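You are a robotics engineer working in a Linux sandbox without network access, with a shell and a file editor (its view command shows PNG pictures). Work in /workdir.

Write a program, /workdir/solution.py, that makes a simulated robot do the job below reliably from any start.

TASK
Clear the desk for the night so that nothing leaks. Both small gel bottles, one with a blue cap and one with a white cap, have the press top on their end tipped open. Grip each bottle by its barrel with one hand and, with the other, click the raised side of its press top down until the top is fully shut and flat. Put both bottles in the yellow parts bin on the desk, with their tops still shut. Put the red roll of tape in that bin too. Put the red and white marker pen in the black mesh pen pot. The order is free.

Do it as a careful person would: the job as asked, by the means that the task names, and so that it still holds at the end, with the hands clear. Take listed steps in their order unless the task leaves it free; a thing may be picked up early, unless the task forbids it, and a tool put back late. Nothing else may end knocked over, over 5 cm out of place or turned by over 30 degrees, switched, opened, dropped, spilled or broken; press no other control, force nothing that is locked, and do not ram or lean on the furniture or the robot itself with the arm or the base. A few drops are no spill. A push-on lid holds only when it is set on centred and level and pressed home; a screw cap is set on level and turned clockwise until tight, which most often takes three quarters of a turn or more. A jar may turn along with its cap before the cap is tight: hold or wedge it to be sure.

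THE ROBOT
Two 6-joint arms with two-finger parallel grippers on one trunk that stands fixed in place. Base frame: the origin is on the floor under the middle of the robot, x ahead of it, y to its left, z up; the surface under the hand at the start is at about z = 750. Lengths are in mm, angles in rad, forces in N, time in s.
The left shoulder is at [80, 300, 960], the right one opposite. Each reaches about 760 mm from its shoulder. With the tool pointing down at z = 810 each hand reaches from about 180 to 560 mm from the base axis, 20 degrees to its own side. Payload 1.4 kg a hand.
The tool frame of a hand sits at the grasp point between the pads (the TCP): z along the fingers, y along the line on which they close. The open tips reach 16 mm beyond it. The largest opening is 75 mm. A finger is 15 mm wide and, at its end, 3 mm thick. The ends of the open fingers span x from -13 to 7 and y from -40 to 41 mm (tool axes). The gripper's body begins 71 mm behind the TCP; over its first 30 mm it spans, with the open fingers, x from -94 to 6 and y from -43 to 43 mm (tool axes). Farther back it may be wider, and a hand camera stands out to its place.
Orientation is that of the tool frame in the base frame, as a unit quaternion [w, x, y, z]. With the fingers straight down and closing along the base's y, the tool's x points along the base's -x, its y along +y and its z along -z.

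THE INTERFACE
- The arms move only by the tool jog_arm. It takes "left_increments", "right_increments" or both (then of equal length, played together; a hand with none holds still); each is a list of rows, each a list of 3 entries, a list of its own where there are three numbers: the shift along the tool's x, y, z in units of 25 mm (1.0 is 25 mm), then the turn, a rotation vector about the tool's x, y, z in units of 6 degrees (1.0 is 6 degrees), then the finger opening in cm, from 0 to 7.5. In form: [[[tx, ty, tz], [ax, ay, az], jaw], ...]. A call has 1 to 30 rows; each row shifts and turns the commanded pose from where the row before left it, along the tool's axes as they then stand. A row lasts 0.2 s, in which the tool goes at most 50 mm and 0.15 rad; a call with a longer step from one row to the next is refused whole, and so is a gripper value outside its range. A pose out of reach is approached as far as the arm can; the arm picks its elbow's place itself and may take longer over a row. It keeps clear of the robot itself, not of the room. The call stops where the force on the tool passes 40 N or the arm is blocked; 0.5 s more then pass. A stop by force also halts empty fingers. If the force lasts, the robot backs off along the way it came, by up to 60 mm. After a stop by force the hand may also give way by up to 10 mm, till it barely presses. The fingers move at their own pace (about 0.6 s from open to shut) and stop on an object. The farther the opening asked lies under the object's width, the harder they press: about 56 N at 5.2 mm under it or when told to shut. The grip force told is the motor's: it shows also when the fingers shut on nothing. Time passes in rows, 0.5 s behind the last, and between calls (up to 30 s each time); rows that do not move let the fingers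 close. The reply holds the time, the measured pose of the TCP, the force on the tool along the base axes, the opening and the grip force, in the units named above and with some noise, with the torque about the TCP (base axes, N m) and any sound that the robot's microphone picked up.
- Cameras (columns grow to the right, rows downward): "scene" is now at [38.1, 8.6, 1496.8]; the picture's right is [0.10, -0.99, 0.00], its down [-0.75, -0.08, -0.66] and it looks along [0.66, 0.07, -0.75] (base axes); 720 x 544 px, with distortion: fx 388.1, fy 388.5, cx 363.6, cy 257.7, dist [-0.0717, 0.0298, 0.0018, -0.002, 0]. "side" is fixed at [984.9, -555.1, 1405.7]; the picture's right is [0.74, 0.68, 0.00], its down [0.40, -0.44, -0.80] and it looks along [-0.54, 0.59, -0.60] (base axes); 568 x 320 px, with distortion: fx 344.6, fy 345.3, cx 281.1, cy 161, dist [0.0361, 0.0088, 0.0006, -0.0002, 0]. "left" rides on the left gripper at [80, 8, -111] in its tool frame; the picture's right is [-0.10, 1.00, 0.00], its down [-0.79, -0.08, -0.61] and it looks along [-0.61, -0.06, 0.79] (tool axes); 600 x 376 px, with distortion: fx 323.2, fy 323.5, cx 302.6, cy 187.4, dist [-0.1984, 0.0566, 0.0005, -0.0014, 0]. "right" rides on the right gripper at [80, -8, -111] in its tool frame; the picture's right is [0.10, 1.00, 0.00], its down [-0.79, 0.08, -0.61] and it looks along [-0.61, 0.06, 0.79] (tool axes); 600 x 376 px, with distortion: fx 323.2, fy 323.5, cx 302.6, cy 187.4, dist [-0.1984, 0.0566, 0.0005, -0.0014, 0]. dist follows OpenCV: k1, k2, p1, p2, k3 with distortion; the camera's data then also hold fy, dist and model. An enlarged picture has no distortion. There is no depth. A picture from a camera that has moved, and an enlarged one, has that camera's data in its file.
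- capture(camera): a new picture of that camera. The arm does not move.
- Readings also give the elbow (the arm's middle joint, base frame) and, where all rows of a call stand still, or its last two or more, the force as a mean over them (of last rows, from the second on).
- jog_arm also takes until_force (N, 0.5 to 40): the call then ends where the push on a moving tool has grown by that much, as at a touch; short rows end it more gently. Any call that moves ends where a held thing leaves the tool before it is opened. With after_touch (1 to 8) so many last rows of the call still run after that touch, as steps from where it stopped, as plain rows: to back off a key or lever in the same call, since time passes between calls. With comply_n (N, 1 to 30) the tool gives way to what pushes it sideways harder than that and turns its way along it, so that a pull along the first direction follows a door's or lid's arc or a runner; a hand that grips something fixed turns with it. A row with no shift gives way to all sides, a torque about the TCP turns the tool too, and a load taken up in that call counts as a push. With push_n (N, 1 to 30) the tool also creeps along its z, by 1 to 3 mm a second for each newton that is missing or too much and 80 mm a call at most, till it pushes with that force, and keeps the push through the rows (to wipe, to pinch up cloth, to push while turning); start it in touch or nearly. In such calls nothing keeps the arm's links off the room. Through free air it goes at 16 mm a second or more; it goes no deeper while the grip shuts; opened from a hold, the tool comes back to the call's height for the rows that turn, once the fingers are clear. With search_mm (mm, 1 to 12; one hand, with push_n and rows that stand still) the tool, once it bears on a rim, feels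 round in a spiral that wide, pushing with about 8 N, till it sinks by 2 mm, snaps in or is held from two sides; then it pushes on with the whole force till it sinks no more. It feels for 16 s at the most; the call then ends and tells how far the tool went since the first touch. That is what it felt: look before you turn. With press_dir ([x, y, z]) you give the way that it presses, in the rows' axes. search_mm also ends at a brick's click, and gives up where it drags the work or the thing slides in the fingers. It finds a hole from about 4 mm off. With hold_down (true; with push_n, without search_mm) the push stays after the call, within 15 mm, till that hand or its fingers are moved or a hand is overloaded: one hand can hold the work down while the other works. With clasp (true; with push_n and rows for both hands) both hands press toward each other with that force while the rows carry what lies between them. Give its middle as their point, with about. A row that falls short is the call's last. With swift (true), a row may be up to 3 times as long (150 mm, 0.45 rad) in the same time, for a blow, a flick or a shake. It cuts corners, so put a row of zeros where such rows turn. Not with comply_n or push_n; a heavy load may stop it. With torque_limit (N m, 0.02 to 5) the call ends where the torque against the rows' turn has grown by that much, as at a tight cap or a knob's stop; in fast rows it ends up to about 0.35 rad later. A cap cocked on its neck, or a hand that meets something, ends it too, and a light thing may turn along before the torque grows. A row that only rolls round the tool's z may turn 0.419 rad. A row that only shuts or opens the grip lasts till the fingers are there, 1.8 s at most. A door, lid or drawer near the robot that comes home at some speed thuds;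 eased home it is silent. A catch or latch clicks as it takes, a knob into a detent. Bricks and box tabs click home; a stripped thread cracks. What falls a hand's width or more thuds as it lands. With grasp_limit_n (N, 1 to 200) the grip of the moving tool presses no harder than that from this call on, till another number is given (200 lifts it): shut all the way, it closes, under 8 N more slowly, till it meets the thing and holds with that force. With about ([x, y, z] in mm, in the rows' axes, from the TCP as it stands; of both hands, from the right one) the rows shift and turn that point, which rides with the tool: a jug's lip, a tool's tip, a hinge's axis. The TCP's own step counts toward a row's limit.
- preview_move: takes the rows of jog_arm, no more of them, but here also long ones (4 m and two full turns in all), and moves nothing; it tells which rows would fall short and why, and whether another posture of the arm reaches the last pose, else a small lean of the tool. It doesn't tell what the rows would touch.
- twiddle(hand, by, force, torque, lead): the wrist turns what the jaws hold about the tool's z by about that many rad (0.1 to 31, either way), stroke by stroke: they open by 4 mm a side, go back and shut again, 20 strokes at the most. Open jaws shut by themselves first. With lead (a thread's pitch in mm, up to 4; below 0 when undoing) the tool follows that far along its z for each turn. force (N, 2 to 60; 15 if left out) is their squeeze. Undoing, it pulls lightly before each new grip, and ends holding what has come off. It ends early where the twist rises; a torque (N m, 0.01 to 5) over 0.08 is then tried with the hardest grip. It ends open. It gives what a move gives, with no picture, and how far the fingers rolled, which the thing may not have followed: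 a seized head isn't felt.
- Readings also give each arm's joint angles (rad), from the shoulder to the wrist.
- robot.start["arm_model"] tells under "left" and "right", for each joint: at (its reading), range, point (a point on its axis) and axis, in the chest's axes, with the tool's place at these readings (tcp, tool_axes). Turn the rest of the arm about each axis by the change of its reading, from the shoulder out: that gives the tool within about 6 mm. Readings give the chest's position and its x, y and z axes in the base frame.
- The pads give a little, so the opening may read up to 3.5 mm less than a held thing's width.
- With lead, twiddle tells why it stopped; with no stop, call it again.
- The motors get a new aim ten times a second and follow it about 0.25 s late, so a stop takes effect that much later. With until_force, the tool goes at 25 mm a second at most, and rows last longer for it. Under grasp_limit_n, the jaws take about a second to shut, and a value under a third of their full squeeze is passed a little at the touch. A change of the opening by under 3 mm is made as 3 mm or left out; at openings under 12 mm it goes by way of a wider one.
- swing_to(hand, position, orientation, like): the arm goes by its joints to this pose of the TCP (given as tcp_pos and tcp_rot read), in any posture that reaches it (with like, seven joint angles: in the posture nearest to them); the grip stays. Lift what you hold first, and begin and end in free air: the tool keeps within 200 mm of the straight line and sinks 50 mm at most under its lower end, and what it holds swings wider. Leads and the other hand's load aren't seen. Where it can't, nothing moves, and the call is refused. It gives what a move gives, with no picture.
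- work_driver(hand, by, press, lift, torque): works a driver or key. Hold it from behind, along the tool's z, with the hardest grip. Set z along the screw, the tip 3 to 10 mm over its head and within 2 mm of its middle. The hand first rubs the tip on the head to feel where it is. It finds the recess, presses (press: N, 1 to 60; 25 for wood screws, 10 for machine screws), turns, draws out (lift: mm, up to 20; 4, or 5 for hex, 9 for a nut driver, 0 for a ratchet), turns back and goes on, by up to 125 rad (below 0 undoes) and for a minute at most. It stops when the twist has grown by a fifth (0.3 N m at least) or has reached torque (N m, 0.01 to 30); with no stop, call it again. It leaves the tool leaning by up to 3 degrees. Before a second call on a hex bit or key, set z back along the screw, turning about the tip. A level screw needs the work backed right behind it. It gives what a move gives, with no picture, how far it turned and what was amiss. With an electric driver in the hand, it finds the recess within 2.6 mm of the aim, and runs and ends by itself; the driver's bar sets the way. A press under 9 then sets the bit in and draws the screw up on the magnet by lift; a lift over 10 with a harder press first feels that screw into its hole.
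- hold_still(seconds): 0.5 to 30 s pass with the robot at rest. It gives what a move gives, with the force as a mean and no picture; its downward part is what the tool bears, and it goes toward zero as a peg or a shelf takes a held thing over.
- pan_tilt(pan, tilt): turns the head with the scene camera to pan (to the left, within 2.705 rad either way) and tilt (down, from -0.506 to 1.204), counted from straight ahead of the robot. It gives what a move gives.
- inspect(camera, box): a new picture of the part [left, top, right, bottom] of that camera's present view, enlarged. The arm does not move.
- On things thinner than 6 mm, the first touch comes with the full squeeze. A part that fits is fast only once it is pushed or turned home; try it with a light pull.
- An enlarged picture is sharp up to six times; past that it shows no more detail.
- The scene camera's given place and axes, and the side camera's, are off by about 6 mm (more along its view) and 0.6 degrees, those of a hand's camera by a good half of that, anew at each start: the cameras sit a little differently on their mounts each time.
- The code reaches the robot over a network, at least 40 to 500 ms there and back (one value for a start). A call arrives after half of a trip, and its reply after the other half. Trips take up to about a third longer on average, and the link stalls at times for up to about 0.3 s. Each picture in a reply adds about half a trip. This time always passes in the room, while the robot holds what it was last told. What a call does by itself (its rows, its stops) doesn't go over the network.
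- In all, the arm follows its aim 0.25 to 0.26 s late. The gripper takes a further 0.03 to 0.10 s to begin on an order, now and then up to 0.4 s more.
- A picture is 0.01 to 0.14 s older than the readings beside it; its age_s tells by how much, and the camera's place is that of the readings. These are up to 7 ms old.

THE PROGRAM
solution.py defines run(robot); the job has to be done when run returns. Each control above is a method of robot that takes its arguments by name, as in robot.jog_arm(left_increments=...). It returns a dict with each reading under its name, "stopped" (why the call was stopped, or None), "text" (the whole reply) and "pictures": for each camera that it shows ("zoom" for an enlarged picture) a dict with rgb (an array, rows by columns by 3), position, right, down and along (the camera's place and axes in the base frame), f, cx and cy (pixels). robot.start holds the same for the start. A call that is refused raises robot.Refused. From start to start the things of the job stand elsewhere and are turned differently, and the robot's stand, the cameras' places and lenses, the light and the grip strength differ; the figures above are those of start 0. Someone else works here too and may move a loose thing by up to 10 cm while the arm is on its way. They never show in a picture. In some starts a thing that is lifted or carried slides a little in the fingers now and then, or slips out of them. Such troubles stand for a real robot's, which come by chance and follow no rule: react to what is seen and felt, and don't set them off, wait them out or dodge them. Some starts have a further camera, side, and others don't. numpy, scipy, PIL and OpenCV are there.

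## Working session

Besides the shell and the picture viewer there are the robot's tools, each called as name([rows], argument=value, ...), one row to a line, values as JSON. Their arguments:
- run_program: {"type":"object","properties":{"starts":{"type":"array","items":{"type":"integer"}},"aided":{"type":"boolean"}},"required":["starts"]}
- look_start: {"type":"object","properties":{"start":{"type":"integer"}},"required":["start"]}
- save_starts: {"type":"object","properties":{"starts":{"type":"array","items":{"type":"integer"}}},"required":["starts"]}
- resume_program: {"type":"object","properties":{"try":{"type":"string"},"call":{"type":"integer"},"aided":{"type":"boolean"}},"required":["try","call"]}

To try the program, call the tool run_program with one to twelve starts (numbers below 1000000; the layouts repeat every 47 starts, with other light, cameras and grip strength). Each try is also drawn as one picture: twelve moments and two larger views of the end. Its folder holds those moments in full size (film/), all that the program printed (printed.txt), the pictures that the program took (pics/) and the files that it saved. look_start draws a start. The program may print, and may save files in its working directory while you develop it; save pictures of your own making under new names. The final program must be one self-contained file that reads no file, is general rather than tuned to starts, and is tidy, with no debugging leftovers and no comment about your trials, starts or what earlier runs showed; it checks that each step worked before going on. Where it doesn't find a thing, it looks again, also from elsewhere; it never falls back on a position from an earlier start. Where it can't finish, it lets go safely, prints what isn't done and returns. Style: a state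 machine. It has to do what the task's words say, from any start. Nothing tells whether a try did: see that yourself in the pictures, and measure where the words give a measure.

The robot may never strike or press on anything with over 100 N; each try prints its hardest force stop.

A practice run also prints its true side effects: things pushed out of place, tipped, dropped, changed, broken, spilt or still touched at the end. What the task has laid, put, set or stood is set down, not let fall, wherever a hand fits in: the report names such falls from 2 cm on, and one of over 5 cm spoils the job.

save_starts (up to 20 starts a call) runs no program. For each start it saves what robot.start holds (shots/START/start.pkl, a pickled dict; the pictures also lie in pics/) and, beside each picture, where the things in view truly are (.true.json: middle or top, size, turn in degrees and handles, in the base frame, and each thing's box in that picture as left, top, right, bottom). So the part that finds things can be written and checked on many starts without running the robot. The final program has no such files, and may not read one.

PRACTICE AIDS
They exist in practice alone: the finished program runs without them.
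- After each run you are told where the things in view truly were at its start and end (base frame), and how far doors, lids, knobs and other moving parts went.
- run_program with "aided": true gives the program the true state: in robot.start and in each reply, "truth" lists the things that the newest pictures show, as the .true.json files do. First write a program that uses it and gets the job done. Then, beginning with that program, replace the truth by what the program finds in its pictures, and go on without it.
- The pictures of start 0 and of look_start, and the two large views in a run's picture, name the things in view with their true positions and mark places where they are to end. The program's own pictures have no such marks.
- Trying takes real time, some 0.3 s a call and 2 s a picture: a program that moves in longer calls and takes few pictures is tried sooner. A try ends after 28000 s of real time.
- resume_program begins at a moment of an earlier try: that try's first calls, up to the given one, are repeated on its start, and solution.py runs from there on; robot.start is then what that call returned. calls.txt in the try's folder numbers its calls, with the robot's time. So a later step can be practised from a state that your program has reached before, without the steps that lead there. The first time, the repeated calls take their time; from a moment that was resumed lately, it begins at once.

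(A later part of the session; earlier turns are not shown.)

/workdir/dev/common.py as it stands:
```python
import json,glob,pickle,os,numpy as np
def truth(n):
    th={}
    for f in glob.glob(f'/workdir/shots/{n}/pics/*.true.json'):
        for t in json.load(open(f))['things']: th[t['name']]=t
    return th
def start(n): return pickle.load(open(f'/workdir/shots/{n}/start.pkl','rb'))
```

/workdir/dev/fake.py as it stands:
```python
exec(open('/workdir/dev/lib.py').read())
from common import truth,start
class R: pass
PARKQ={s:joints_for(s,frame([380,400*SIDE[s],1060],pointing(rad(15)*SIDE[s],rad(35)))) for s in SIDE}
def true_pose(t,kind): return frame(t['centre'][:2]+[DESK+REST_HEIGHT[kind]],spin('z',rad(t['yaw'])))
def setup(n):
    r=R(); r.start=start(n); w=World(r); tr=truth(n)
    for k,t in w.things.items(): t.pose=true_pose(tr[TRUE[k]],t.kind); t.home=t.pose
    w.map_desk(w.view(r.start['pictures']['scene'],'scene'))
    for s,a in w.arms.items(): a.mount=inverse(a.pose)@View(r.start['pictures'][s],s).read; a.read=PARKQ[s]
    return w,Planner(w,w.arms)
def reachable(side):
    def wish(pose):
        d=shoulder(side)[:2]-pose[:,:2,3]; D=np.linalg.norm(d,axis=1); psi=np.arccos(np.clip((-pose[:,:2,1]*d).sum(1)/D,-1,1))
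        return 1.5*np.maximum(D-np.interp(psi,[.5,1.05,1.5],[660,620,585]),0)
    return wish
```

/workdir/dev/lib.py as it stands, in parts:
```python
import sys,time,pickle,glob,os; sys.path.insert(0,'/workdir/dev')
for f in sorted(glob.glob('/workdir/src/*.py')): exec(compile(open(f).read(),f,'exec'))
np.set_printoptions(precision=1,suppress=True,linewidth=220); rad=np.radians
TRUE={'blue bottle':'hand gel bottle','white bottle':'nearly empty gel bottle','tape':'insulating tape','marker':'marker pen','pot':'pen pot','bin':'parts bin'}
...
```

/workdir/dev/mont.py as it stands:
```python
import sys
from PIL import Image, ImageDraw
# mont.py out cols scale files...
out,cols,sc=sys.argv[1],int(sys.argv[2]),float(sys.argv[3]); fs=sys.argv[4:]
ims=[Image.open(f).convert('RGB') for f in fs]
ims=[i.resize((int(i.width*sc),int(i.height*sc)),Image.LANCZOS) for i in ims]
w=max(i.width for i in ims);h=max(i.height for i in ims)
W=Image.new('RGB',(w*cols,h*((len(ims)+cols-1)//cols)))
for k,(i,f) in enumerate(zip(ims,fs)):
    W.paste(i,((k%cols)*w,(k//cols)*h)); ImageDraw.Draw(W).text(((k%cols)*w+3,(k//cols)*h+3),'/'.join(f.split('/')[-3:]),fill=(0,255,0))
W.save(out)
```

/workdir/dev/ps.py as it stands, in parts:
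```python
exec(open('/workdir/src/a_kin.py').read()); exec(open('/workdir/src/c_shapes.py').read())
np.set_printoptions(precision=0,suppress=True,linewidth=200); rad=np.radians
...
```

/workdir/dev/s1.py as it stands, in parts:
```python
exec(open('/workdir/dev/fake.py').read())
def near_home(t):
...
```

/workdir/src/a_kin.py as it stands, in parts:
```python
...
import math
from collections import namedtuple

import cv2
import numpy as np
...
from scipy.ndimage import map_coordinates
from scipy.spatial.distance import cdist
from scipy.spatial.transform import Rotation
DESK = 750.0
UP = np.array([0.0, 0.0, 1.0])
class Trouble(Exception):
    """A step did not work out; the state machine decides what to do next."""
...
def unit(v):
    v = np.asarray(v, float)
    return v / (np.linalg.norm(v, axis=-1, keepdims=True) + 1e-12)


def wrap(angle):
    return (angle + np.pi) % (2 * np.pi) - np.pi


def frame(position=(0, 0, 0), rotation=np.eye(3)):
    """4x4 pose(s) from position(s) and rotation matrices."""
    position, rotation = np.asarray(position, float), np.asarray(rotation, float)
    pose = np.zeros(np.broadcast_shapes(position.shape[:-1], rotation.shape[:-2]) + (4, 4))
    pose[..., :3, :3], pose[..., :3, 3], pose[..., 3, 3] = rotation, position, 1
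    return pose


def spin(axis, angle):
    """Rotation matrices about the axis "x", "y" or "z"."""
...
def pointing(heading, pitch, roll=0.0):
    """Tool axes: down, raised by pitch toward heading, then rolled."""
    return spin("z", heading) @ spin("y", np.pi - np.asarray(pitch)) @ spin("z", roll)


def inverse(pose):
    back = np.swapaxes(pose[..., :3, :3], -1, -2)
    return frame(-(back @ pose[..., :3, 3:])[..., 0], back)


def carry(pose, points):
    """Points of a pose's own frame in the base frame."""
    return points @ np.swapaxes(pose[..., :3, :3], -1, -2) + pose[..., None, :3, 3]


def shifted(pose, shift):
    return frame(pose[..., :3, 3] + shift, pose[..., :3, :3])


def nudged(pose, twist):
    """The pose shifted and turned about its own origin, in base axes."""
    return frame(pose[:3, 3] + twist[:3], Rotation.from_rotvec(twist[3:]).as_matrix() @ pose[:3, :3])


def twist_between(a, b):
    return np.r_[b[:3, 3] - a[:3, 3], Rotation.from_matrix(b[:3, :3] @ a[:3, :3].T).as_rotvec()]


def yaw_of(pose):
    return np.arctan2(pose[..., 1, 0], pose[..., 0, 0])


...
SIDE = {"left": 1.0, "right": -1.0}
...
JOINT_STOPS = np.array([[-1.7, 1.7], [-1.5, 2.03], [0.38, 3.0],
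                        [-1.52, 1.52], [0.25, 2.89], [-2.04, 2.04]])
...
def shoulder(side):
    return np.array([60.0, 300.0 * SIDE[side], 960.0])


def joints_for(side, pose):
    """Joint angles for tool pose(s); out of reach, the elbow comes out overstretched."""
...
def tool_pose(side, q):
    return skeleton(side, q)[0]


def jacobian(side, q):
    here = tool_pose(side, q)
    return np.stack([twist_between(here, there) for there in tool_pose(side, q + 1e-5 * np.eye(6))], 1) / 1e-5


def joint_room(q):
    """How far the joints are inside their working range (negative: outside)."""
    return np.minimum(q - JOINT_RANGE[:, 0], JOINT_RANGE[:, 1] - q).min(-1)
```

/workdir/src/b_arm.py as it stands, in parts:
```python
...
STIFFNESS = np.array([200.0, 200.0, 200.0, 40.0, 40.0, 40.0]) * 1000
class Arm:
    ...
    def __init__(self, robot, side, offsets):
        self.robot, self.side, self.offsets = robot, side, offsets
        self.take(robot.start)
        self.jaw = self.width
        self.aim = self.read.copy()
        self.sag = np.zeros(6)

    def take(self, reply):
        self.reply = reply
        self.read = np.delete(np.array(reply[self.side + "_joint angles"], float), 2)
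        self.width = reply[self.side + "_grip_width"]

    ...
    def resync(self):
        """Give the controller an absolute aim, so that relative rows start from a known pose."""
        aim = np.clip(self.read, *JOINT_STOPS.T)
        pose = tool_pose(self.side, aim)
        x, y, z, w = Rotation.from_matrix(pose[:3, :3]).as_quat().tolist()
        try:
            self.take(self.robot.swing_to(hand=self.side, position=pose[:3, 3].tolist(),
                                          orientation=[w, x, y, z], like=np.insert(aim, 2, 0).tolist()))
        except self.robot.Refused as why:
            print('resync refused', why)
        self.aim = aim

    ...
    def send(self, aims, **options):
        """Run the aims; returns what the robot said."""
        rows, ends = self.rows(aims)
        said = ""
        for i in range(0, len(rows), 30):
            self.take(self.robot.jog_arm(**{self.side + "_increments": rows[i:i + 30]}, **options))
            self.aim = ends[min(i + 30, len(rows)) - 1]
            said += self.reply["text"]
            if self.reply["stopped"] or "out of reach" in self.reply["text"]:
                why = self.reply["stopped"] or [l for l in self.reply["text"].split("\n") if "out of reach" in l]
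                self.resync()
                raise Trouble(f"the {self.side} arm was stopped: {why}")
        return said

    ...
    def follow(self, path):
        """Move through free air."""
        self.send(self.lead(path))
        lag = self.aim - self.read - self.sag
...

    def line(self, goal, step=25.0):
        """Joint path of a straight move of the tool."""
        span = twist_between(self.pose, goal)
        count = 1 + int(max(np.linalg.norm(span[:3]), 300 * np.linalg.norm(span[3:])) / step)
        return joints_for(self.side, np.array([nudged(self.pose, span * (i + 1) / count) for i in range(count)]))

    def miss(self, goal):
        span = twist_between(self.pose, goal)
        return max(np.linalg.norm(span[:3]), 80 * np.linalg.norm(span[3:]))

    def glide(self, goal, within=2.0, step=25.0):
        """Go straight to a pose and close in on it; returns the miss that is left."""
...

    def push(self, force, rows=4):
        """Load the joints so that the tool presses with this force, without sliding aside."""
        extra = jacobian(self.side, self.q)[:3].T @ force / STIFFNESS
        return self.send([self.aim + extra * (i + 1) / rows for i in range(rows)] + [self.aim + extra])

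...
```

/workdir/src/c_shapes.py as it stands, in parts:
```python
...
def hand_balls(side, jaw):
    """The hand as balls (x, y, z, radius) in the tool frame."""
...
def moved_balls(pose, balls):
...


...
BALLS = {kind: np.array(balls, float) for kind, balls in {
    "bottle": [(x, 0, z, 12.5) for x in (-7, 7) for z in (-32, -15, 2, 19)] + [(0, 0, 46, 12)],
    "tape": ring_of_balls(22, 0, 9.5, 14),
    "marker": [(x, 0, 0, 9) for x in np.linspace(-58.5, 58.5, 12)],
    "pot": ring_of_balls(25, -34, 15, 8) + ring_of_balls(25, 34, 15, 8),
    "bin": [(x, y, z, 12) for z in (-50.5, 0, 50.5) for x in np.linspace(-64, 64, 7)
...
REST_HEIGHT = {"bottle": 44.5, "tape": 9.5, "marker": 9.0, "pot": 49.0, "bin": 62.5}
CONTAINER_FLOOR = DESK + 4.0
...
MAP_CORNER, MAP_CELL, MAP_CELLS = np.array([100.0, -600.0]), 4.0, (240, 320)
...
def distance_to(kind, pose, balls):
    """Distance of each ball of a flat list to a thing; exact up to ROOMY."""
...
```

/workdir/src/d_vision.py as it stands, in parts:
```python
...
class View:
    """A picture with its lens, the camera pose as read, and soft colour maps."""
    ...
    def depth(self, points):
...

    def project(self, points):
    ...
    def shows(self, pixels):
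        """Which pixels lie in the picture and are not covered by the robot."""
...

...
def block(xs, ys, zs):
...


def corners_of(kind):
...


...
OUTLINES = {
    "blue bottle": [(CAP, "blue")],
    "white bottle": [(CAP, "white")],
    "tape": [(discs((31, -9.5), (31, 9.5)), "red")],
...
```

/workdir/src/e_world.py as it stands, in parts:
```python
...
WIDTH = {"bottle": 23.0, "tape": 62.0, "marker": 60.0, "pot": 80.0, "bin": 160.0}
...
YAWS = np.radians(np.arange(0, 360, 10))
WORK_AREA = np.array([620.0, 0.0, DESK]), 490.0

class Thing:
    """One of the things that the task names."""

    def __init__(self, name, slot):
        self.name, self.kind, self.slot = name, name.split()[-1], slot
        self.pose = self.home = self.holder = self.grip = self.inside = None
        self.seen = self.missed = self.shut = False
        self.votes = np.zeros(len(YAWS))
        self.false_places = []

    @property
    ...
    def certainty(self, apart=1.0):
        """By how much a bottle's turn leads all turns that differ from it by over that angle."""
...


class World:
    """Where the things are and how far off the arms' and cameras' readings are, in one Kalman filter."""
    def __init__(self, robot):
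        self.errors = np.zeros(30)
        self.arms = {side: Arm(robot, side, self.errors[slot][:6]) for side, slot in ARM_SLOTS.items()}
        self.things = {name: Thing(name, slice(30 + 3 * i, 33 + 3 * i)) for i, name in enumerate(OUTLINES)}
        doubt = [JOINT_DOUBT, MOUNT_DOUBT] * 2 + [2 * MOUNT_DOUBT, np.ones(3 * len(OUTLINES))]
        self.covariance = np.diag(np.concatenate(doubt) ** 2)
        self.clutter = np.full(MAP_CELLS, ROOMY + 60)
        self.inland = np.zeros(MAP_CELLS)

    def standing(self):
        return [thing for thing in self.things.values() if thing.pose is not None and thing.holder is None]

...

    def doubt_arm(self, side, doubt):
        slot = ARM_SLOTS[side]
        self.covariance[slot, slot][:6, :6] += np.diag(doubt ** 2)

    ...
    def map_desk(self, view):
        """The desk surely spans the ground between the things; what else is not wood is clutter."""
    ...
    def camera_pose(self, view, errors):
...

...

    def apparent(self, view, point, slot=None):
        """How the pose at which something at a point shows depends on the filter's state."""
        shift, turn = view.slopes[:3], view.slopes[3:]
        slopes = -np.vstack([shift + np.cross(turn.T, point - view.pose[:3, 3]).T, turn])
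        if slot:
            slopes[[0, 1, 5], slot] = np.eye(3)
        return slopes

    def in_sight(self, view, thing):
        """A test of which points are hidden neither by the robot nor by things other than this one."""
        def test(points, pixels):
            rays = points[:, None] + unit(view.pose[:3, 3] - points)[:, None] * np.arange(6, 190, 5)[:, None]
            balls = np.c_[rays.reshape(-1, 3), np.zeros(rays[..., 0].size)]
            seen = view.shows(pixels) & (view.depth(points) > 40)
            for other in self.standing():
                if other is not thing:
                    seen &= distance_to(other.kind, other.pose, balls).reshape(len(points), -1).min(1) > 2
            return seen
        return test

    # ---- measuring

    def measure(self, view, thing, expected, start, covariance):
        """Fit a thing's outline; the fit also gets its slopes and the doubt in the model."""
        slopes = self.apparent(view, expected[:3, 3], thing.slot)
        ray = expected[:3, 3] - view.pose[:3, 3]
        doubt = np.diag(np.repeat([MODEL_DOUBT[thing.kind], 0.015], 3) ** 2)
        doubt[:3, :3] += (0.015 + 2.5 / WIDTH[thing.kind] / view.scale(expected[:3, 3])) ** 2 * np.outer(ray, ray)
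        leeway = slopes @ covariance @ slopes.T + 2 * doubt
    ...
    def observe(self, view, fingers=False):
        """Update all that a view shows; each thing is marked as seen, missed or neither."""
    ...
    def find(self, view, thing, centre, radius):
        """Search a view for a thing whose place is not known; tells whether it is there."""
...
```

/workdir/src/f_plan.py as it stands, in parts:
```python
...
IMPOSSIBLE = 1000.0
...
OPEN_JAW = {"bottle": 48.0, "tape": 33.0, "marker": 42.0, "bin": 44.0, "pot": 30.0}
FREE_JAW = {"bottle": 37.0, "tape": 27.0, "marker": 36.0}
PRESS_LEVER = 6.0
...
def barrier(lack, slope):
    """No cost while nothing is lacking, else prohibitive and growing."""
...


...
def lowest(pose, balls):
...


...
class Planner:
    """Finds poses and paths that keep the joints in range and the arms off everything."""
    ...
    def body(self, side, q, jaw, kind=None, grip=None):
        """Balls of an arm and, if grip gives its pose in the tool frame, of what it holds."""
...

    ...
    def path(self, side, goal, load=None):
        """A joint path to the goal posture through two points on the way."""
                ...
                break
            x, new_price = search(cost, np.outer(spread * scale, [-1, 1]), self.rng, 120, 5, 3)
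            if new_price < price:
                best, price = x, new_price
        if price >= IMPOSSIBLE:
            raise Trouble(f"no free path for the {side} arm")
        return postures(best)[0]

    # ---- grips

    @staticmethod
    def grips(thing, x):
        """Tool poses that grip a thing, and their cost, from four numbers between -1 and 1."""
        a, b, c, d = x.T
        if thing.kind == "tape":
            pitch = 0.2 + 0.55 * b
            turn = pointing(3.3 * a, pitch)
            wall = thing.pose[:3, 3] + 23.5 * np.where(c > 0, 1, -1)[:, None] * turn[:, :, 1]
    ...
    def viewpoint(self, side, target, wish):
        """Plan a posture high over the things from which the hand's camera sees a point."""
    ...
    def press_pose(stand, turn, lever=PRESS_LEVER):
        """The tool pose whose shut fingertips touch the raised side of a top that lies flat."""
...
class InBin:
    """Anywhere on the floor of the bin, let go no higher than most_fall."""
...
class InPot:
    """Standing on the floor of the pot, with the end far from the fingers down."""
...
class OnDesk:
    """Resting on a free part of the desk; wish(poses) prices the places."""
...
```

```bash
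cd /workdir; export OMP_NUM_THREADS=1; cat > src/g_job.py <<'EOF'


# ------------------------------------------------------------ what to do next

GOOD_ENOUGH = 170.0
TAPE_FALL = 12.0
MIDDLE = np.array([440.0, 0.0])


def cheapest(plans):
    """The cheapest of the plans, or None if none is possible."""
    return min((plan for plan in plans if plan and plan.cost < IMPOSSIBLE), key=lambda plan: plan.cost, default=None)


def distance_from(point, poses):
    return np.linalg.norm(poses[..., :2, 3] - point[:2], axis=-1)


def displacement(pose, poses):
    """How far poses are shifted and turned from a pose on the desk."""
    return distance_from(pose[:2, 3], poses), np.abs(wrap(yaw_of(poses) - yaw_of(pose)))


def overreach(side, kind, poses):
    """By how much poses of the bin are too far for an arm to set a thing of this kind on its floor."""
    far = distance_from(shoulder(side), poses)
    askew = np.arccos(np.clip(((poses[..., :2, 3] - shoulder(side)[:2]) * poses[..., :2, 1]).sum(-1) / far, -1, 1))
    return np.maximum(far - np.interp(askew, [0.5, 1.05, 1.5], [660, 620, 585] if kind == "tape" else [720, 695, 675]), 0)


def astray(container):
    shift, turn = displacement(container.home, container.pose)
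    return shift > 40 or turn > 0.44


class Strategy:
    """Chooses the next Move, Slide or Station from the state of things."""

    def __init__(self, world, planner):
        self.world, self.planner = world, planner
        self.tape, self.marker, self.pot, self.bin = (world.things[name] for name in ("tape", "marker", "pot", "bin"))
        self.bottles = [world.things["blue bottle"], world.things["white bottle"]]
        self.tape_fall = TAPE_FALL
        self.bin_wanted_near = False

    def left_to_do(self):
        tasks = [f"shut the {bottle.name}" for bottle in self.bottles if not bottle.shut]
        tasks += [f"put the {thing.name} in the bin" for thing in (*self.bottles, self.tape) if not thing.inside]
        tasks += ["put the marker in the pot"] * (not self.marker.inside)
        return tasks + [f"put the {box.name} back" for box in (self.bin, self.pot) if box.pose is not None and astray(box)]

    def next_plan(self):
        return next(filter(None, self.options()), None)

    def options(self):
        """Plans for the open tasks, most urgent first; None where a task can't be done just now."""
        known = [thing for thing in self.world.standing() if not thing.inside]
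        bottles = sorted((bottle for bottle in self.bottles if bottle in known),
                         key=lambda bottle: (not bottle.shut, distance_from(MIDDLE, bottle.pose)))
        if self.bin in known:
            if self.tape in known:
                yield self.stowing(self.tape, InBin(self.bin, self.tape_fall))
            home_will_do = min(overreach(side, "bottle", self.bin.home) for side in SIDE) < 20
            if bottles and astray(self.bin) and home_will_do and not self.bin_wanted_near:
                yield self.putting_back(self.bin)
        for bottle in bottles:
            if not bottle.shut:
                yield self.shutting(bottle)
            elif self.bin in known:
                yield self.stowing(bottle, InBin(self.bin, 0.0))
        for container in (self.bin, self.pot):
            if container in known and astray(container):
                yield self.putting_back(container)
        if self.marker in known and self.pot in known:
            yield self.stowing(self.marker, InPot(self.pot))

    def moving(self, thing, spot, sides=SIDE):
        return cheapest(self.planner.move(side, thing, spot) for side in sides)

    def stowing(self, thing, spot):
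        """Into the container at once, by way of the middle of the desk, or after fetching the bin."""
        direct = self.moving(thing, spot)
        if direct and direct.cost < GOOD_ENOUGH:
            return direct
        options = [direct]
        if thing.handled < 5:
            side = min(SIDE, key=lambda side: distance_from(shoulder(side), spot.container.pose))
            options.append(self.relaying(thing, side, lambda: self.moving(thing, spot)))
        best = cheapest(options)
        if spot.container is self.bin and self.bin.handled < 6 and not (best and best.cost < GOOD_ENOUGH + 60):
            fetch = self.fetching_bin(thing)
            self.bin_wanted_near |= bool(fetch) and thing.kind == "bottle"
            return fetch or best
        return best

    def relaying(self, thing, side, onward):
        """A move to where an arm has the thing handy, priced by the plan that onward() then makes."""
        def handy(poses):
            way = unit(poses[:, :2, 3] - shoulder(side)[:2])
            across = np.abs((way * poses[:, :2, 1]).sum(1)) * (thing.kind == "marker")
            return 0.35 * distance_from(MIDDLE + [0, 70 * SIDE[side]], poses) + 40 * across ** 2

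        first = self.moving(thing, OnDesk(self.world, handy))
        if first is None:
            return None
        pose, thing.pose = thing.pose, first.rest
        second = onward()
        thing.pose = pose
        return second and first._replace(cost=second.cost + 50)

    def fetching_bin(self, thing):
        """Slide the bin to where the thing can be set on its floor, if that helps."""
        def wish(poses):
            return np.min([1.5 * overreach(side, thing.kind, poses)
                           + np.clip(distance_from(shoulder(side), thing.pose) - 540, 0, 60) / 2 for side in SIDE], 0)

        def helps(poses):
            return barrier(np.min([overreach(side, thing.kind, poses) for side in SIDE], 0) - allowed, 5) + wish(poses)

        now = min(overreach(side, thing.kind, self.bin.pose) for side in SIDE)
        for allowed in (12, 75):
            plan = self.sliding(self.bin, helps) if now > allowed + 8 else None
            if plan:
                return plan
        return None

    def putting_back(self, container):
        def wish(poses):
            shift, turn = displacement(container.home, poses)
            return 3 * shift + 250 * turn + barrier(np.maximum(shift - 32, 100 * (turn - 0.37)), 10)
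        return self.sliding(container, wish)

    def sliding(self, container, wish):
        """Slide a container, or first clear away the one thing that blocks it."""
        sides = sorted(SIDE, key=lambda side: distance_from(shoulder(side), container.pose))
        contents = [thing for thing in self.world.standing() if thing.inside is container]
        plan = cheapest(self.planner.slide(side, container, wish, contents) for side in sides)
        if plan:
            return plan
        others = [thing for thing in (self.marker, self.tape, *self.bottles, self.pot)
                  if thing in self.world.standing() and not thing.inside and thing is not container]
        plan = cheapest(self.planner.slide(side, container, wish, contents + others) for side in sides)
        if plan is None:
            return None
        for count in (1, 2):
            for blockers in combinations(others, count):
                plan = cheapest([self.planner.slide(plan.side if plan else sides[0], container, wish, contents + list(blockers))])
                clearing = plan and self.clearing(blockers[0], plan)
                if clearing:
                    return clearing
        return None

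    def clearing(self, thing, slide):
        """Get a thing out of the way of a planned slide."""
        if thing.handled >= 4:
            return None
        swept = np.concatenate([moved_balls(slide.track, BALLS[slide.thing.kind]).reshape(-1, 4),
                                moved_balls(slide.hand, hand_balls(slide.side, 44.0)).reshape(-1, 4)])
        swept = cKDTree(swept[swept[:, 2] < DESK + 2 * REST_HEIGHT[thing.kind] + 40, :2])

        def wish(poses):
            room = swept.query(poses[:, :2, 3])[0] - np.abs(corners_of(thing.kind)[:, :2]).max()
            return barrier(28 - room, 5) + 0.1 * distance_from(thing.pose[:2, 3], poses)

        if thing is self.pot:
            contents = [self.marker] * (self.marker.inside is thing)
            return cheapest(self.planner.slide(side, thing, wish, contents) for side in SIDE)
        away = self.moving(thing, InPot(self.pot)) if thing is self.marker and self.pot.pose is not None else None
        return away or self.moving(thing, OnDesk(self.world, wish))

    def shutting(self, bottle):
        """Hold and press where the bottle stands, or first take it to where both hands can."""
        def here():
            return cheapest(self.planner.station(side, bottle) for side in SIDE)

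        stay = here() if bottle.upright else None
        if stay and (stay.cost < GOOD_ENOUGH or bottle.handled >= 3):
            return stay
        if bottle.handled >= 6:
            return None
        stations = [self.planner.station(side, bottle, lambda poses: 0.05 * distance_from(bottle.pose[:2, 3], poses))
                    for side in SIDE]
        moves = []
        for station in stations:
            if station.cost < (stay.cost - 50 if stay else IMPOSSIBLE):
                spot = OnDesk(self.world, lambda poses: 0, [*station.stand[:2, 3], yaw_of(station.stand)], (0, 0, 0))
                move = self.moving(bottle, spot)
                moves.append(move and move._replace(cost=move.cost + station.cost))
        plan = cheapest(moves) or stay
        if plan is None and cheapest(stations):
            plan = self.moving(bottle, OnDesk(self.world, lambda poses: 0.4 * distance_from(MIDDLE, poses)))
        return plan
EOF
cat > src/h_run.py <<'EOF'


# ------------------------------------------------------------ state machine

HEAD = {"pan": 0.15, "tilt": 0.95}
SQUEEZE = {"bottle": 20.0, "barrel": 12.0, "tape": 25.0, "marker": 25.0, "bin": 50.0, "pot": 20.0}
HELD_WIDTH = {"bottle": (19.0, 27.0), "barrel": (20.0, 28.0), "tape": (10.0, 19.0), "marker": (13.0, 22.0),
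              "bin": (0.8, 16.0), "pot": (0.5, 9.0)}
SURE_OF_LABELS = 0.22
MOST_TROUBLES, MOST_STEPS = 14, 45


def park_pose(side):
    return frame([380, 400 * SIDE[side], 1060], pointing(0.26 * SIDE[side], 0.61))


class Job:
    """The states of the job; each does one step, checks it and returns the next state."""

    def __init__(self, robot):
        self.robot, self.world = robot, World(robot)
        self.arms, self.things = self.world.arms, self.world.things
        self.planner = Planner(self.world, self.arms)
        self.strategy = Strategy(self.world, self.planner)
        self.plan = self.scene = None
        self.troubles = self.steps = self.searches = self.dead_ends = 0

    # ---- seeing

    def picture(self, camera, points=None):
        """A view from a camera, enlarged round the points if they are given."""
        if points is None:
            return self.world.view(self.robot.capture(camera=camera)["pictures"][camera], camera)
        whole = self.scene if camera == "scene" else self.world.hand_view(camera)
        pixels = np.clip(whole.project(points), 0, whole.size)
        half = whole.size * np.clip((np.ptp(pixels, axis=0) / whole.size).max(), 1 / 6, 1) / 2
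        middle = np.clip((pixels.min(0) + pixels.max(0)) / 2, half, whole.size - half)
        box = np.r_[middle - half, middle + half].astype(int).tolist()
        return self.world.view(self.robot.inspect(camera=camera, box=box)["pictures"]["zoom"], camera)

    def close_up(self, camera, thing, margin):
        return self.picture(camera, thing.pose[:3, 3] + block(*[(-margin, margin)] * 2, (-45, 60)))

    def overview(self):
        return self.picture("scene", block((270, 840), (-470, 470), (DESK, DESK + 100)))

    def study(self, view, wanted=None):
        """Learn from a view; look again for whatever is not where it was, or is wanted and hidden."""
        self.world.observe(view)
        for thing in [thing for thing in self.world.standing() if not thing.inside
                      and (thing.missed or (thing is wanted and not thing.seen))]:
            self.trace(thing, view, thing.missed)

    def trace(self, thing, view, missed):
        """Check with the head camera whether a thing has moved, and find it again if so."""
        before = thing.pose
        close = self.close_up("scene", thing, 150 + 100 * (thing.kind == "bin"))
        self.world.observe(close)
        if thing.seen or not (missed or thing.missed):
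            return
        gone = thing.missed
        if not any(self.world.find(other, thing, before[:3, 3], 135) for other in (close, view)):
            if gone:
                thing.pose = None
                raise Trouble(f"the {thing.name} is not where it was")
            return
        print(f"the {thing.name} has moved by {distance_from(before[:2, 3], thing.pose):.0f} mm")
        if thing.home is not None and thing is not getattr(self.plan, "touched", None):
            thing.home = thing.pose @ inverse(before) @ thing.home

    def find_missing(self, view, centre, radius):
        for thing in sorted(self.things.values(), key=lambda thing: -WIDTH[thing.kind]):
            if thing.pose is None and self.world.find(view, thing, centre, radius) and thing.home is None:
                thing.home = thing.pose

    def missing(self):
        return [thing for thing in self.things.values() if thing.pose is None and not thing.inside]

    # ---- moving

    def travel(self, arm, pose, load=None):
        arm.follow(self.planner.path(arm.side, joints_for(arm.side, pose), load))

    def park(self, arm):
        if arm.miss(park_pose(arm.side)) > 40:
            self.travel(arm, park_pose(arm.side))
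            arm.resync()

    def look_from(self, arm, point, wish):
        """Take the open hand to where its camera sees a point."""
        q = self.planner.viewpoint(arm.side, point, wish)
        arm.jaw = 75.0
        arm.follow(self.planner.path(arm.side, q))

    @property
    def arm(self):
        return self.arms[self.plan.side]

    def check_hold(self, arm, thing, kind):
        low, high = HELD_WIDTH[kind]
        if not low < arm.width < high:
            raise Trouble(f"the {arm.side} hand does not hold the {thing.name}: it is {arm.width:.1f} mm open")

    # ---- states: getting to know the desk

    def survey(self):
        first_views = [self.world.view(self.robot.start["pictures"][side], side) for side in SIDE]
        self.robot.pan_tilt(**HEAD)
        for arm in self.arms.values():
            arm.resync()
            arm.follow([joints_for(arm.side, shifted(arm.pose, 35 * UP)), joints_for(arm.side, park_pose(arm.side))])
        self.scene = self.picture("scene")
        view = self.overview()
        self.find_missing(view, *WORK_AREA)
        for first in first_views:
            self.world.observe(first, fingers=True)
        return self.calibrate

    def calibrate(self):
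        """Let each hand look at the things from a few sides, which shows how its joints are off."""
        for arm in self.arms.values():
            postures = [arm.start_posture]
            for _ in range(2):
                places = np.array([thing.pose[:3, 3] for thing in self.world.standing()] + [[*MIDDLE, DESK]])
                weights = np.exp(-np.linalg.norm(places - shoulder(arm.side), axis=1) / 150)

                def wish(cameras, q):
                    x, y, z = np.moveaxis(carry(inverse(cameras), places), -1, 0)
                    framed = (np.abs(x) < 0.7 * z) & (y > -0.45 * z) & (y < -0.02 * z)
                    sameness = sum(np.exp(-(((q - other) / 0.8) ** 2).sum(1) / 2) for other in postures)
                    return 60 * sameness - 25 * np.minimum((framed * 350 / np.maximum(z, 300)).sum(1), 3.5)

                self.look_from(arm, np.average(places, 0, weights), wish)
                postures.append(arm.q)
                view = self.picture(arm.side)
                self.world.observe(view, fingers=True)
                self.find_missing(view, *WORK_AREA)
            self.park(arm)
        return self.settle

    def settle(self):
        """Note where the containers belong and where the desk is free."""
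        view = self.overview()
        self.study(view)
        for thing in self.world.standing():
            thing.home = thing.pose
        self.world.map_desk(view)
        return self.choose

    def search(self):
        """Look for missing things with the head, then with the hands from over the desk."""
        self.searches += 1
        self.find_missing(self.overview(), *WORK_AREA)
        for x, y in ((450, -170), (450, 200), (680, -170), (680, 200)):
            if self.missing():
                place = np.array([x, y, DESK])
                self.find_missing(self.picture("scene", place + block((-150, 150), (-220, 220), (0, 90))), place, 240)
        for x, y in self.planner.rng.permutation([(450, -200), (450, 250), (680, -150), (680, 200)]):
            if self.missing():
                place, arm = np.array([x, y, DESK]), self.arms["left" if y > 0 else "right"]
                self.look_from(arm, place, lambda cameras, q: 80 * cameras[:, 2, 2])
                view = self.picture(arm.side)
                self.world.observe(view)
                self.find_missing(view, place, 280)
                self.park(arm)
        return self.choose

    def read_labels(self):
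        """Look at a bottle from the side; its back label marks the raised side of the top."""
        bottle = self.unread()
        bottle.readings += 1
        if bottle.readings == 1:
            self.study(self.close_up("scene", bottle, 40))
            return self.choose
        near = sorted(self.arms.values(), key=lambda arm: distance_from(shoulder(arm.side), bottle.pose))
        arm = near[bottle.readings == 4]
        barrel = bottle.pose[:3, 3] + np.outer([-25, 0], UP)

        def wish(cameras, q):
            way = unit(cameras[:, :3, 3] - barrel[1])
            hidden = np.mean([self.world.hidden(bottle, np.tile(point, (len(q), 1)), way) for point in barrel], 0)
            again = sum(np.exp(4 * (way @ other - 1)) for other in bottle.read_from)
            return 200 * hidden + 60 * again - 90 * np.abs(way @ bottle.pose[:3, 1]) + 60 * way[:, 2]

        self.look_from(arm, barrel[1], wish)
        view = self.close_up(arm.side, bottle, 60)
        bottle.read_from.append(unit(view.pose[:3, 3] - barrel[1]))
        self.study(view)
        self.park(arm)
        return self.choose

    def unread(self):
        return next((bottle for bottle in self.strategy.bottles if bottle.pose is not None and bottle.upright
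                     and not bottle.shut and bottle.readings < 5 and bottle.certainty() < SURE_OF_LABELS), None)

    # ---- states: choosing

    def choose(self):
        self.plan = None
        if self.missing() and self.searches < 3:
            return self.search
        if self.unread():
            return self.read_labels
        self.steps += 1
        if not self.strategy.left_to_do() or self.steps > MOST_STEPS:
            return self.finish
        self.plan = self.strategy.next_plan()
        if self.plan:
            self.dead_ends = 0
            return self.approach
        self.dead_ends += 1
        self.strategy.tape_fall = min(self.strategy.tape_fall + 12, 38)
        return self.choose if self.dead_ends < 3 else self.finish

    def review(self):
        """With both hands out of the way, see whether all is still where it is thought to be."""
        for arm in self.arms.values():
            self.park(arm)
        self.plan = None
        self.study(self.overview())
        return self.choose

    # ---- states: taking hold

    def approach(self):
        plan, thing = self.plan, self.plan.thing
        planned = thing.pose
        self.arm.jaw = OPEN_JAW[thing.kind]
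        self.travel(self.arm, plan.before)
        self.study(self.picture(plan.side), thing)
        shift, turn = displacement(planned, thing.pose)
        round_grip = thing.kind in ("tape", "pot") or (thing.kind == "bottle" and thing.upright)
        if shift > 15 or turn > (0.4 if isinstance(plan, Station) else np.inf if round_grip else 0.2):
            return self.review
        change = frame(thing.pose[:3, 3] - planned[:3, 3]) if round_grip else thing.pose @ inverse(planned)
        self.plan = plan._replace(take=change @ plan.take, before=change @ plan.before)
        return self.grip

    def grip(self):
        plan, thing, arm = self.plan, self.plan.thing, self.arm
        kind = "barrel" if isinstance(plan, Station) else thing.kind
        arm.glide(plan.before, 2.5)
        if arm.glide(plan.take, 1.5, 14) > 7:
            raise Trouble(f"the {arm.side} hand did not get to the {thing.name}")
        arm.fingers(0, SQUEEZE[kind])
        self.world.put(thing, thing.pose, 2.0, 0.02)
        self.check_hold(arm, thing, kind)
        if isinstance(plan, Station):
            return self.press
        thing.handled += 1
        if isinstance(plan, Slide):
            return self.slide
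        thing.holder, thing.grip = arm, inverse(arm.pose) @ thing.pose
        thing.grip[1, 3] = (inverse(plan.take) @ thing.pose)[1, 3]
        return self.transport

    # ---- states: carrying and sliding

    def transport(self):
        plan, thing, arm = self.plan, self.plan.thing, self.arm
        if lowest(arm.pose @ thing.grip, BALLS[thing.kind]) < DESK + 15:
            arm.glide(shifted(arm.pose, 28 * UP), 12, 14)
            self.check_hold(arm, thing, thing.kind)
        for _ in range(4):
            self.travel(arm, self.plan.above, thing)
            self.check_hold(arm, thing, thing.kind)
            container = plan.spot.container
            before = {other: other.pose for other in self.world.standing()}
            self.study(self.picture(plan.side), container)
            moved = max(distance_from(pose[:2, 3], other.pose) for other, pose in before.items())
            rest = container.pose @ inverse(before[container]) @ self.plan.rest if container else self.plan.rest
            put = rest @ inverse(thing.grip)
            if moved < 10 and self.planner.fits(plan.side, thing, put, self.plan.above):
                self.plan = self.plan._replace(rest=rest, put=put, above=put @ inverse(self.plan.put) @ self.plan.above)
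                return self.set_down
            self.plan = self.planner.move(plan.side, thing, plan.spot, held=True)
            if self.plan.cost >= IMPOSSIBLE:
                break
        raise Trouble(f"the {thing.name} can't be set down there")

    def set_down(self):
        plan, thing, arm = self.plan, self.plan.thing, self.arm
        arm.glide(plan.above, 2.5)
        arm.glide(shifted(plan.put, 6 * UP), 2.0, 14)
        arm.follow(arm.line(shifted(plan.put, -1.5 * UP), 3))
        self.check_hold(arm, thing, thing.kind)
        rest = arm.pose @ thing.grip
        arm.fingers(FREE_JAW[thing.kind])
        self.world.set_down(thing, rest, plan.spot.container)
        arm.glide(plan.above, 10, 14)
        self.study(self.picture(plan.side))
        return self.review

    def slide(self):
        plan, thing, arm = self.plan, self.plan.thing, self.arm
        grip = inverse(plan.hand[0]) @ plan.track[0]
        try:
            arm.follow(arm.line(plan.hand[1:], 12))
            arm.glide(plan.hand[-1], 4, 12)
            self.check_hold(arm, thing, thing.kind)
        finally:
            self.world.put(thing, resting(thing.kind, arm.pose @ grip), 8.0, 0.08)
        arm.fingers(OPEN_JAW[thing.kind] - 14)
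        arm.glide(shifted(arm.pose, plan.before[:3, 3] - plan.take[:3, 3]), 12, 14)
        return self.review

    # ---- states: shutting a bottle

    def press(self):
        """One hand holds the barrel, which has turned into line with its fingers; the other clicks the top."""
        plan, bottle, holder, presser = self.plan, self.plan.thing, self.arm, self.arms[self.plan.presser]
        across = unit(holder.pose[:3, 1] * [1, 1, 0])
        across *= np.sign(across @ bottle.pose[:3, 1])
        centre = bottle.pose[:3, 3] + across * (across @ (holder.pose[:3, 3] - bottle.pose[:3, 3]))
        self.world.put(bottle, frame(centre, np.stack([np.cross(across, UP), across, UP], 1)), 2.0, 0.02)
        bottle.votes -= np.abs(np.sin(YAWS))
        presser.jaw = 0.0
        self.travel(presser, shifted(self.planner.press_pose(bottle.pose, plan.turn), 45 * UP))
        for lever in (PRESS_LEVER, PRESS_LEVER + 1.5, PRESS_LEVER - 1.5):
            presser.glide(shifted(self.planner.press_pose(bottle.pose, plan.turn), 24 * UP), 3, 12)
            self.world.observe(self.close_up(presser.side, bottle, 50))
            touch = self.planner.press_pose(bottle.pose, plan.turn, lever)
            presser.glide(shifted(touch, 10 * UP), 1.0, 8)
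            presser.glide(shifted(touch, 4 * UP), 1.2, 4)
            self.check_hold(holder, bottle, "barrel")
            bottle.shut = presser.press_until_click()
            presser.glide(shifted(touch, 14 * UP), 6, 8)
            if bottle.shut:
                return self.let_go
        bottle.votes, bottle.readings = 0 * bottle.votes, 1
        raise Trouble(f"the top of the {bottle.name} did not click")

    def let_go(self):
        presser = self.arms[self.plan.presser]
        presser.glide(shifted(presser.pose, 30 * UP), 12)
        self.park(presser)
        self.arm.fingers(OPEN_JAW["bottle"])
        self.arm.glide(self.plan.before, 12, 14)
        return self.review

    # ---- states: trouble and the end

    def recover(self):
        """Set down or give up what is held, back the hands off, and start over from what is seen."""
        for thing in self.things.values():
            arm = thing.holder
            if arm and HELD_WIDTH[thing.kind][0] < arm.width < HELD_WIDTH[thing.kind][1]:
                spot = OnDesk(self.world, lambda poses: 0.2 * distance_from(MIDDLE, poses))
                self.plan = self.planner.move(arm.side, thing, spot, held=True, effort=2)
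                if self.plan.cost < IMPOSSIBLE:
                    return self.transport
            if arm:
                thing.holder = thing.pose = None
                self.searches = 0
        for arm in sorted(self.arms.values(), key=lambda arm: -arm.pose[2, 3]):
            if arm.pose[2, 3] < DESK + 160:
                arm.fingers(min(arm.width + 18, 75))
                arm.follow(self.planner.escape(arm.side))
            self.park(arm)
        return self.review

    def finish(self):
        for task in self.strategy.left_to_do():
            print("not done:", task)
        return None


def run(robot):
    job = Job(robot)
    state = job.survey
    while state:
        try:
            state = state()
        except (Trouble, robot.Refused) as trouble:
            print("trouble:", trouble)
            job.troubles += 1
            state = job.recover if job.troubles < MOST_TROUBLES else job.finish
EOF
python3 - <<'EOF'
def sub(f,*pairs):
    s=open('/workdir/src/'+f).read()
    for a,b in zip(pairs[::2],pairs[1::2]):
        assert a in s,(f,a)
        s=s.replace(a,b)
    open('/workdir/src/'+f,'w').write(s)
sub('a_kin.py','from collections import namedtuple\n','from collections import namedtuple\nfrom itertools import combinations\n','from scipy.spatial.distance','from scipy.spatial import cKDTree\nfrom scipy.spatial.distance')
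s=open('/workdir/src/b_arm.py').read()
sub('b_arm.py','''        self.sag = np.zeros(6)
''','''        self.sag = np.zeros(6)
        self.start_posture = self.q
        self.mount = inverse(self.pose) @ View(robot.start["pictures"][side], side).read
''','''        aim = np.clip(self.read, *JOINT_STOPS.T)
''','''        aim = np.clip(self.read + self.sag, *JOINT_STOPS.T)
''','''        except self.robot.Refused as why:
            print('resync refused', why)
''','''        except self.robot.Refused:
            pass
''',s[s.index('    def line('):s.index('    def miss(')],'''    def line(self, goals, step=25.0):
        """Joint path of straight moves of the tool through one pose or several."""
        poses = [self.pose]
        for goal in np.reshape(goals, (-1, 4, 4)):
            start = poses[-1]
            span = twist_between(start, goal)
            count = 1 + int(max(np.linalg.norm(span[:3]), 300 * np.linalg.norm(span[3:])) / step)
            poses += [nudged(start, span * (i + 1) / count) for i in range(count)]
        return joints_for(self.side, np.array(poses[1:]))

''',s[s.index('    def push('):],'''    def press_until_click(self):
        """Push straight down, harder and harder, by loading the joints; tells whether it clicked."""
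        start, said = self.aim, ""
        load = jacobian(self.side, self.q)[:3].T @ -UP / STIFFNESS
        for force in (5.0, 9.0, 13.0, 18.0, 24.0):
            said = self.send([start + load * (force - 2), start + load * force, start + load * force])
            if "click" in said:
                break
        self.send([start])
        return "click" in said

    def fingers(self, opening, squeeze=200.0):
        """Open or shut the fingers; a call that ends early is repeated."""
        self.jaw = opening
        for _ in range(3):
            rows = self.rows([self.aim] * 2)[0]
            self.take(self.robot.jog_arm(**{self.side + "_increments": rows}, grasp_limit_n=squeeze))
            if not self.reply["stopped"]:
                break
''','''                why = self.reply["stopped"] or [l for l in self.reply["text"].split("\\n") if "out of reach" in l]
                self.resync()
                raise Trouble(f"the {self.side} arm was stopped: {why}")''','''                why = self.reply["stopped"] or "out of reach"
                self.resync()
                raise Trouble(f"the {self.side} arm was stopped: {why}")''')
s=open('/workdir/src/e_world.py').read()
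sub('e_world.py','''        self.false_places = []
''','''        self.false_places, self.read_from = [], []
        self.handled = self.readings = 0
''','''    def doubt_arm(''','''    def set_down(self, thing, pose, container):
        """Note that a hand has let go of a thing at this pose."""
        thing.holder, thing.inside = None, container
        if not (container and thing.kind == "marker"):
            pose = resting(thing.kind, pose, CONTAINER_FLOOR if container else DESK)
        self.put(thing, pose, 8.0 if container else 3.0, 0.05)

    def doubt_arm(''','''class Thing:''','''def resting(kind, pose, ground=DESK):
    """The pose in which a thing comes to rest when it is let go at about this one."""
    return frame([*pose[:2, 3], ground + REST_HEIGHT[kind]], spin("z", yaw_of(pose)))


class Thing:''','''    def apparent(''','''    def hand_view(self, side):
        """The lens of a hand's camera at the place where the hand is now."""
        view = copy.copy(self.lenses[side])
        view.joints, view.read = self.arms[side].read, tool_pose(side, self.arms[side].read) @ self.arms[side].mount
        view.pose = self.camera_pose(view, self.errors)
        return view

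    def apparent(''','''        self.inland = np.zeros(MAP_CELLS)
''','''        self.inland = np.zeros(MAP_CELLS)
        self.lenses = {side: View(robot.start["pictures"][side], side) for side in SIDE}
''',s[s.index('    def in_sight('):s.index('    # ---- measuring')],'''    def hidden(self, thing, points, ways):
        """Whether other things stand in the way, looking from each of a thing's points."""
        rays = points[:, None] + ways[:, None] * np.arange(6, 190, 5)[:, None]
        balls = np.c_[rays.reshape(-1, 3), np.zeros(rays[..., 0].size)]
        hidden = np.zeros(len(points), bool)
        for other in self.standing():
            if other is not thing:
                hidden |= distance_to(other.kind, other.pose, balls).reshape(len(points), -1).min(1) < 2
        return hidden

    def in_sight(self, view, thing):
        """A test of which of a thing's points are hidden neither by the robot nor by other things."""
        return lambda points, pixels: (view.shows(pixels) & (view.depth(points) > 40)
                                       & ~self.hidden(thing, points, unit(view.pose[:3, 3] - points)))

''')
sub('f_plan.py','''    # ---- grips
''','''    def escape(self, side):
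        """A short straight path that takes a hand up and away from whatever it is near."""
        arm = self.arms[side]

        def postures(x):
            way = unit(np.c_[x[:, :2], np.ones(len(x))])
            return joints_for(side, shifted(arm.pose, way[:, None] * np.linspace(10, 60, 6)[:, None]))

        def cost(x):
            q = postures(x)
            gaps = self.gaps(side, self.body(side, q, arm.width))[..., :-1]
            return (np.maximum(15 - gaps, 0) ** 2).sum((1, 2)) + 5 * (x * x).sum(1) + barrier(
                -0.03 - joint_room(q - arm.offsets).min(1), 500)
        return postures(search(cost, [(-1.5, 1.5)] * 2, self.rng, 150, 2, 3)[0])[0]

    def fits(self, side, thing, put, above):
        """Whether a held thing can still be taken straight from above to a corrected release pose."""
        q = joints_for(side, shifted(put, np.linspace(0, 1, 5)[:, None] * (above[:3, 3] - put[:3, 3])))
        gaps = self.gaps(side, self.body(side, q, FREE_JAW[thing.kind], thing.kind, thing.grip), [thing], other=False)
        return joint_room(q - self.arms[side].offsets).min() > -0.025 and gaps[:, :-1].min() > 3

    # ---- grips
''')
EOF
cat > dev/sub.py <<'EOF'
def sub(f,*pairs):
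    s=open('/workdir/src/'+f).read()
    for a,b in zip(pairs[::2],pairs[1::2]):
        if isinstance(a,tuple): i=s.index(a[0]); a=s[i:s.index(a[1],i+1) if a[1] else None]
        assert s.count(a)==1,(f,a,s.count(a))
        s=s.replace(a,b)
    open('/workdir/src/'+f,'w').write(s)
EOF
cat > dev/dry.py <<'EOF'
# strategy dry run: plans are taken as done
exec(open('/workdir/dev/fake.py').read())
for n in map(int,sys.argv[1:]):
    w,P=setup(n); S=Strategy(w,P); t0=time.time(); log=[]; dead=0
    while S.left_to_do() and len(log)<25:
        p=S.next_plan()
        if not p:
            log.append('DEAD'); dead+=1; S.tape_fall=min(S.tape_fall+12,38)
            if dead>2: break
            continue
        t=p.thing; tag=t.name[:2]+p.side[0].upper()
        if isinstance(p,Station): t.shut=True; log.append('%s!%.0f'%(tag,p.cost))
        elif isinstance(p,Slide): t.handled+=1; log.append('%s~%.0f(%.0f)'%(tag,p.cost,displacement(t.home,p.track[-1])[0])); w.put(t,p.track[-1],1,.1)
        else: t.handled+=1; w.set_down(t,p.rest,p.spot.container); log.append('%s%s%.0f'%(tag,'>' if t.inside else '.',p.cost))
    print(n,' '.join(log),S.left_to_do() or '','%.0fs'%(time.time()-t0),flush=True)
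EOF
(timeout 560 python3 dev/dry.py 0 1 2 3 4 5 6 7 8 9 10 11 > view/dry1.txt 2>&1 &  timeout 560 python3 dev/dry.py 12 17 19 21 23 24 33 41 43 13 14 15 > view/dry2.txt 2>&1; wait); cat view/dry1.txt view/dry2.txt
```

```text
0 biR~42(75) taL.142 taR>124 biL~37(1) whL.39 whL!21 whR>51 blR.38 blR!19 blR.140 maL>48 blR>95  48s
1 biL~20(140) taL>113 whL.57 whR!30 whL>27 blR.59 blR!20 blL>35 biL~31(0) maL>30  36s
2 biL~43(179) taL>101 whR.50 whL!22 whL>21 blR.57 blR!22 blL>38 biL~48(1) maL>37  50s
3 biL~7(40) blR.74 taL>101 blR!34 blL>23 whL.41 whL!21 whR>47 maR>48  57s
4 biL~31(111) taL.149 taL>136 biL~39(0) whL!55 whL>28 blR.68 blL!20 maL>41 DEAD DEAD DEAD ['put the blue bottle in the bin'] 36s
5 taL>59 whL.45 whR!23 whL>24 blR.60 blR!24 blL>35 maR>56  26s
6 biL~136(168) taL>62 whL.82 whL!21 whL>30 blR.66 blL!21 blL>45 biL~185(13) maL>42  28s
7 taL>87 whL.42 whR!22 whL>35 blR!36 blL>109 maR>45  15s
8 biL~37(93) taR>67 whR.44 whR!25 whL>25 blR.56 blL!21 blL>26 biL~45(0) maR>52  42s
9 poL~40(123) biL~118(161) taL>84 whR.37 whR!22 whL>28 blR.45 blR!24 blL>37 biL~110(1) poL~39(0) DEAD DEAD DEAD ['put the marker in the pot'] 77s
10 biL~23(121) taL>133 whL.71 whR!40 whL>19 blR.75 blR!40 blL>38 biL~28(1) maL>62  49s
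11 taL.141 taL>111 whL.37 whL!19 whL>36 blR.45 blL!21 blL>31 maL>45  37s
12 taL>70 whL.38 whR!21 whL>31 blR.61 blL!22 blL>40 maR>53  28s
17 biL~113(121) taL>113 blL.60 blR!20 blL>12 whL.105 whL!53 whL>45 biL~78(0) maL>49  35s
19 maR.87 maL>28 biL~92(125) taL>73 whL.45 whL!17 whL>29 blL.60 blR!27 blL>31 biL~167(17)  81s
21 biR~33(88) whL.41 whR!25 whL>14 blL.42 blR!17 blL>33 biR~40(4) biR~23(97) biR~40(5) biR~25(125) biR~40(2) maL>37 DEAD DEAD DEAD ['put the tape in the bin'] 112s
23 biL~95(125) taL>73 whL!22 whL>47 blR.79 blR!22 blL>43 biL~80(1) maR>37  26s
24 maR>67 biR~24(180) taL>93 whL.54 blR.59 blR!34 blR>11 whL!17 whL>37 biL~27(0)  50s
33 biL~126(284) taL>58 whL.45 whR!27 whL>26 blR.38 blL.52 blL!23 blL>33 biL~133(1) maL>40  40s
41 maL>38 biL~234(288) taL>50 whL.51 whL!20 whR>18 blR.57 blL!20 blL>40 biL~195(4)  51s
```

```bash
cd /workdir; export OMP_NUM_THREADS=1
cat > dev/s2.py <<'EOF'
exec(open('/workdir/dev/fake.py').read())
for n in range(47):
    tr=truth(n); c={k:np.array(tr[v]['centre'][:2]) for k,v in TRUE.items()}
    D=lambda p:min(np.linalg.norm(p-shoulder(s)[:2]) for s in SIDE)
    fl=[f'{k} {c[k]} D{D(c[k]):.0f}' for k in c if k!='bin' and (c[k][0]<300 or D(c[k])>650 or D(c[k])<260)]
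    if fl: print(n,fl)
w,P=setup(9); m=w.things['marker']; print(m.pose[:3,3],np.degrees(yaw_of(m.pose)),w.things['pot'].pose[:3,3],w.things['bin'].pose[:3,3])
for s in SIDE:
    print(s,P.move(s,m,InPot(w.things['pot']),effort=2).cost,P.move(s,m,OnDesk(w,lambda p:0),effort=2).cost)
w,P=setup(21); m=w.things['tape']; print(m.pose[:3,3])
for s in SIDE: print(s,P.move(s,m,OnDesk(w,lambda p:0),effort=2).cost)
EOF
python3 dev/s2.py; python3 dev/mont.py view/w2.png 2 1 shots/21/pics/000_scene.png shots/9/pics/000_scene.png
```

```text
1 ['tape [309. 268.] D251']
3 ['tape [296. 132.] D290']
4 ['blue bottle [700. -68.] D681']
6 ['blue bottle [706. -83.] D681']
8 ['tape [272. 130.] D272']
12 ['tape [297.  93.] D315']
13 ['blue bottle [721. -21.] D717', 'marker [655. -33.] D652']
15 ['blue bottle [721. -97.] D691']
17 ['marker [718. -23.] D714']
19 ['blue bottle [676. -65.] D659']
21 ['tape [207. 269.] D150']
22 ['blue bottle [ 687. -127.] D650']
23 ['blue bottle [692.  -3.] D698']
25 ['tape [308. 337.] D251']
26 ['blue bottle [ 701. -164.] D655']
28 ['blue bottle [670. -60.] D656']
29 ['blue bottle [721. -46.] D708', 'tape [294. 107.] D303']
35 ['blue bottle [ 768. -198.] D715', 'tape [292. 155.] D274']
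38 ['tape [264. 279.] D205']
39 ['blue bottle [ 716. -175.] D668']
40 ['blue bottle [ 704. -161.] D659', 'tape [286. 172.] D260']
42 ['blue bottle [ 732. -120.] D696']
43 ['blue bottle [ 722. -159.] D677']
45 ['blue bottle [ 722. -103.] D691', 'marker [665.   0.] D675']
46 ['blue bottle [ 694. -114.] D661']
[644.  57. 759.] 105.00000000000001 [610. 225. 799.] [795.  200.  812.5]
left 1335.1709434218858 1238.0780308205851
right 6151.378388946827 6163.813085052418
[207.  269.  759.5]
left 1096.5934647975125
right 1253.9006219839464
```

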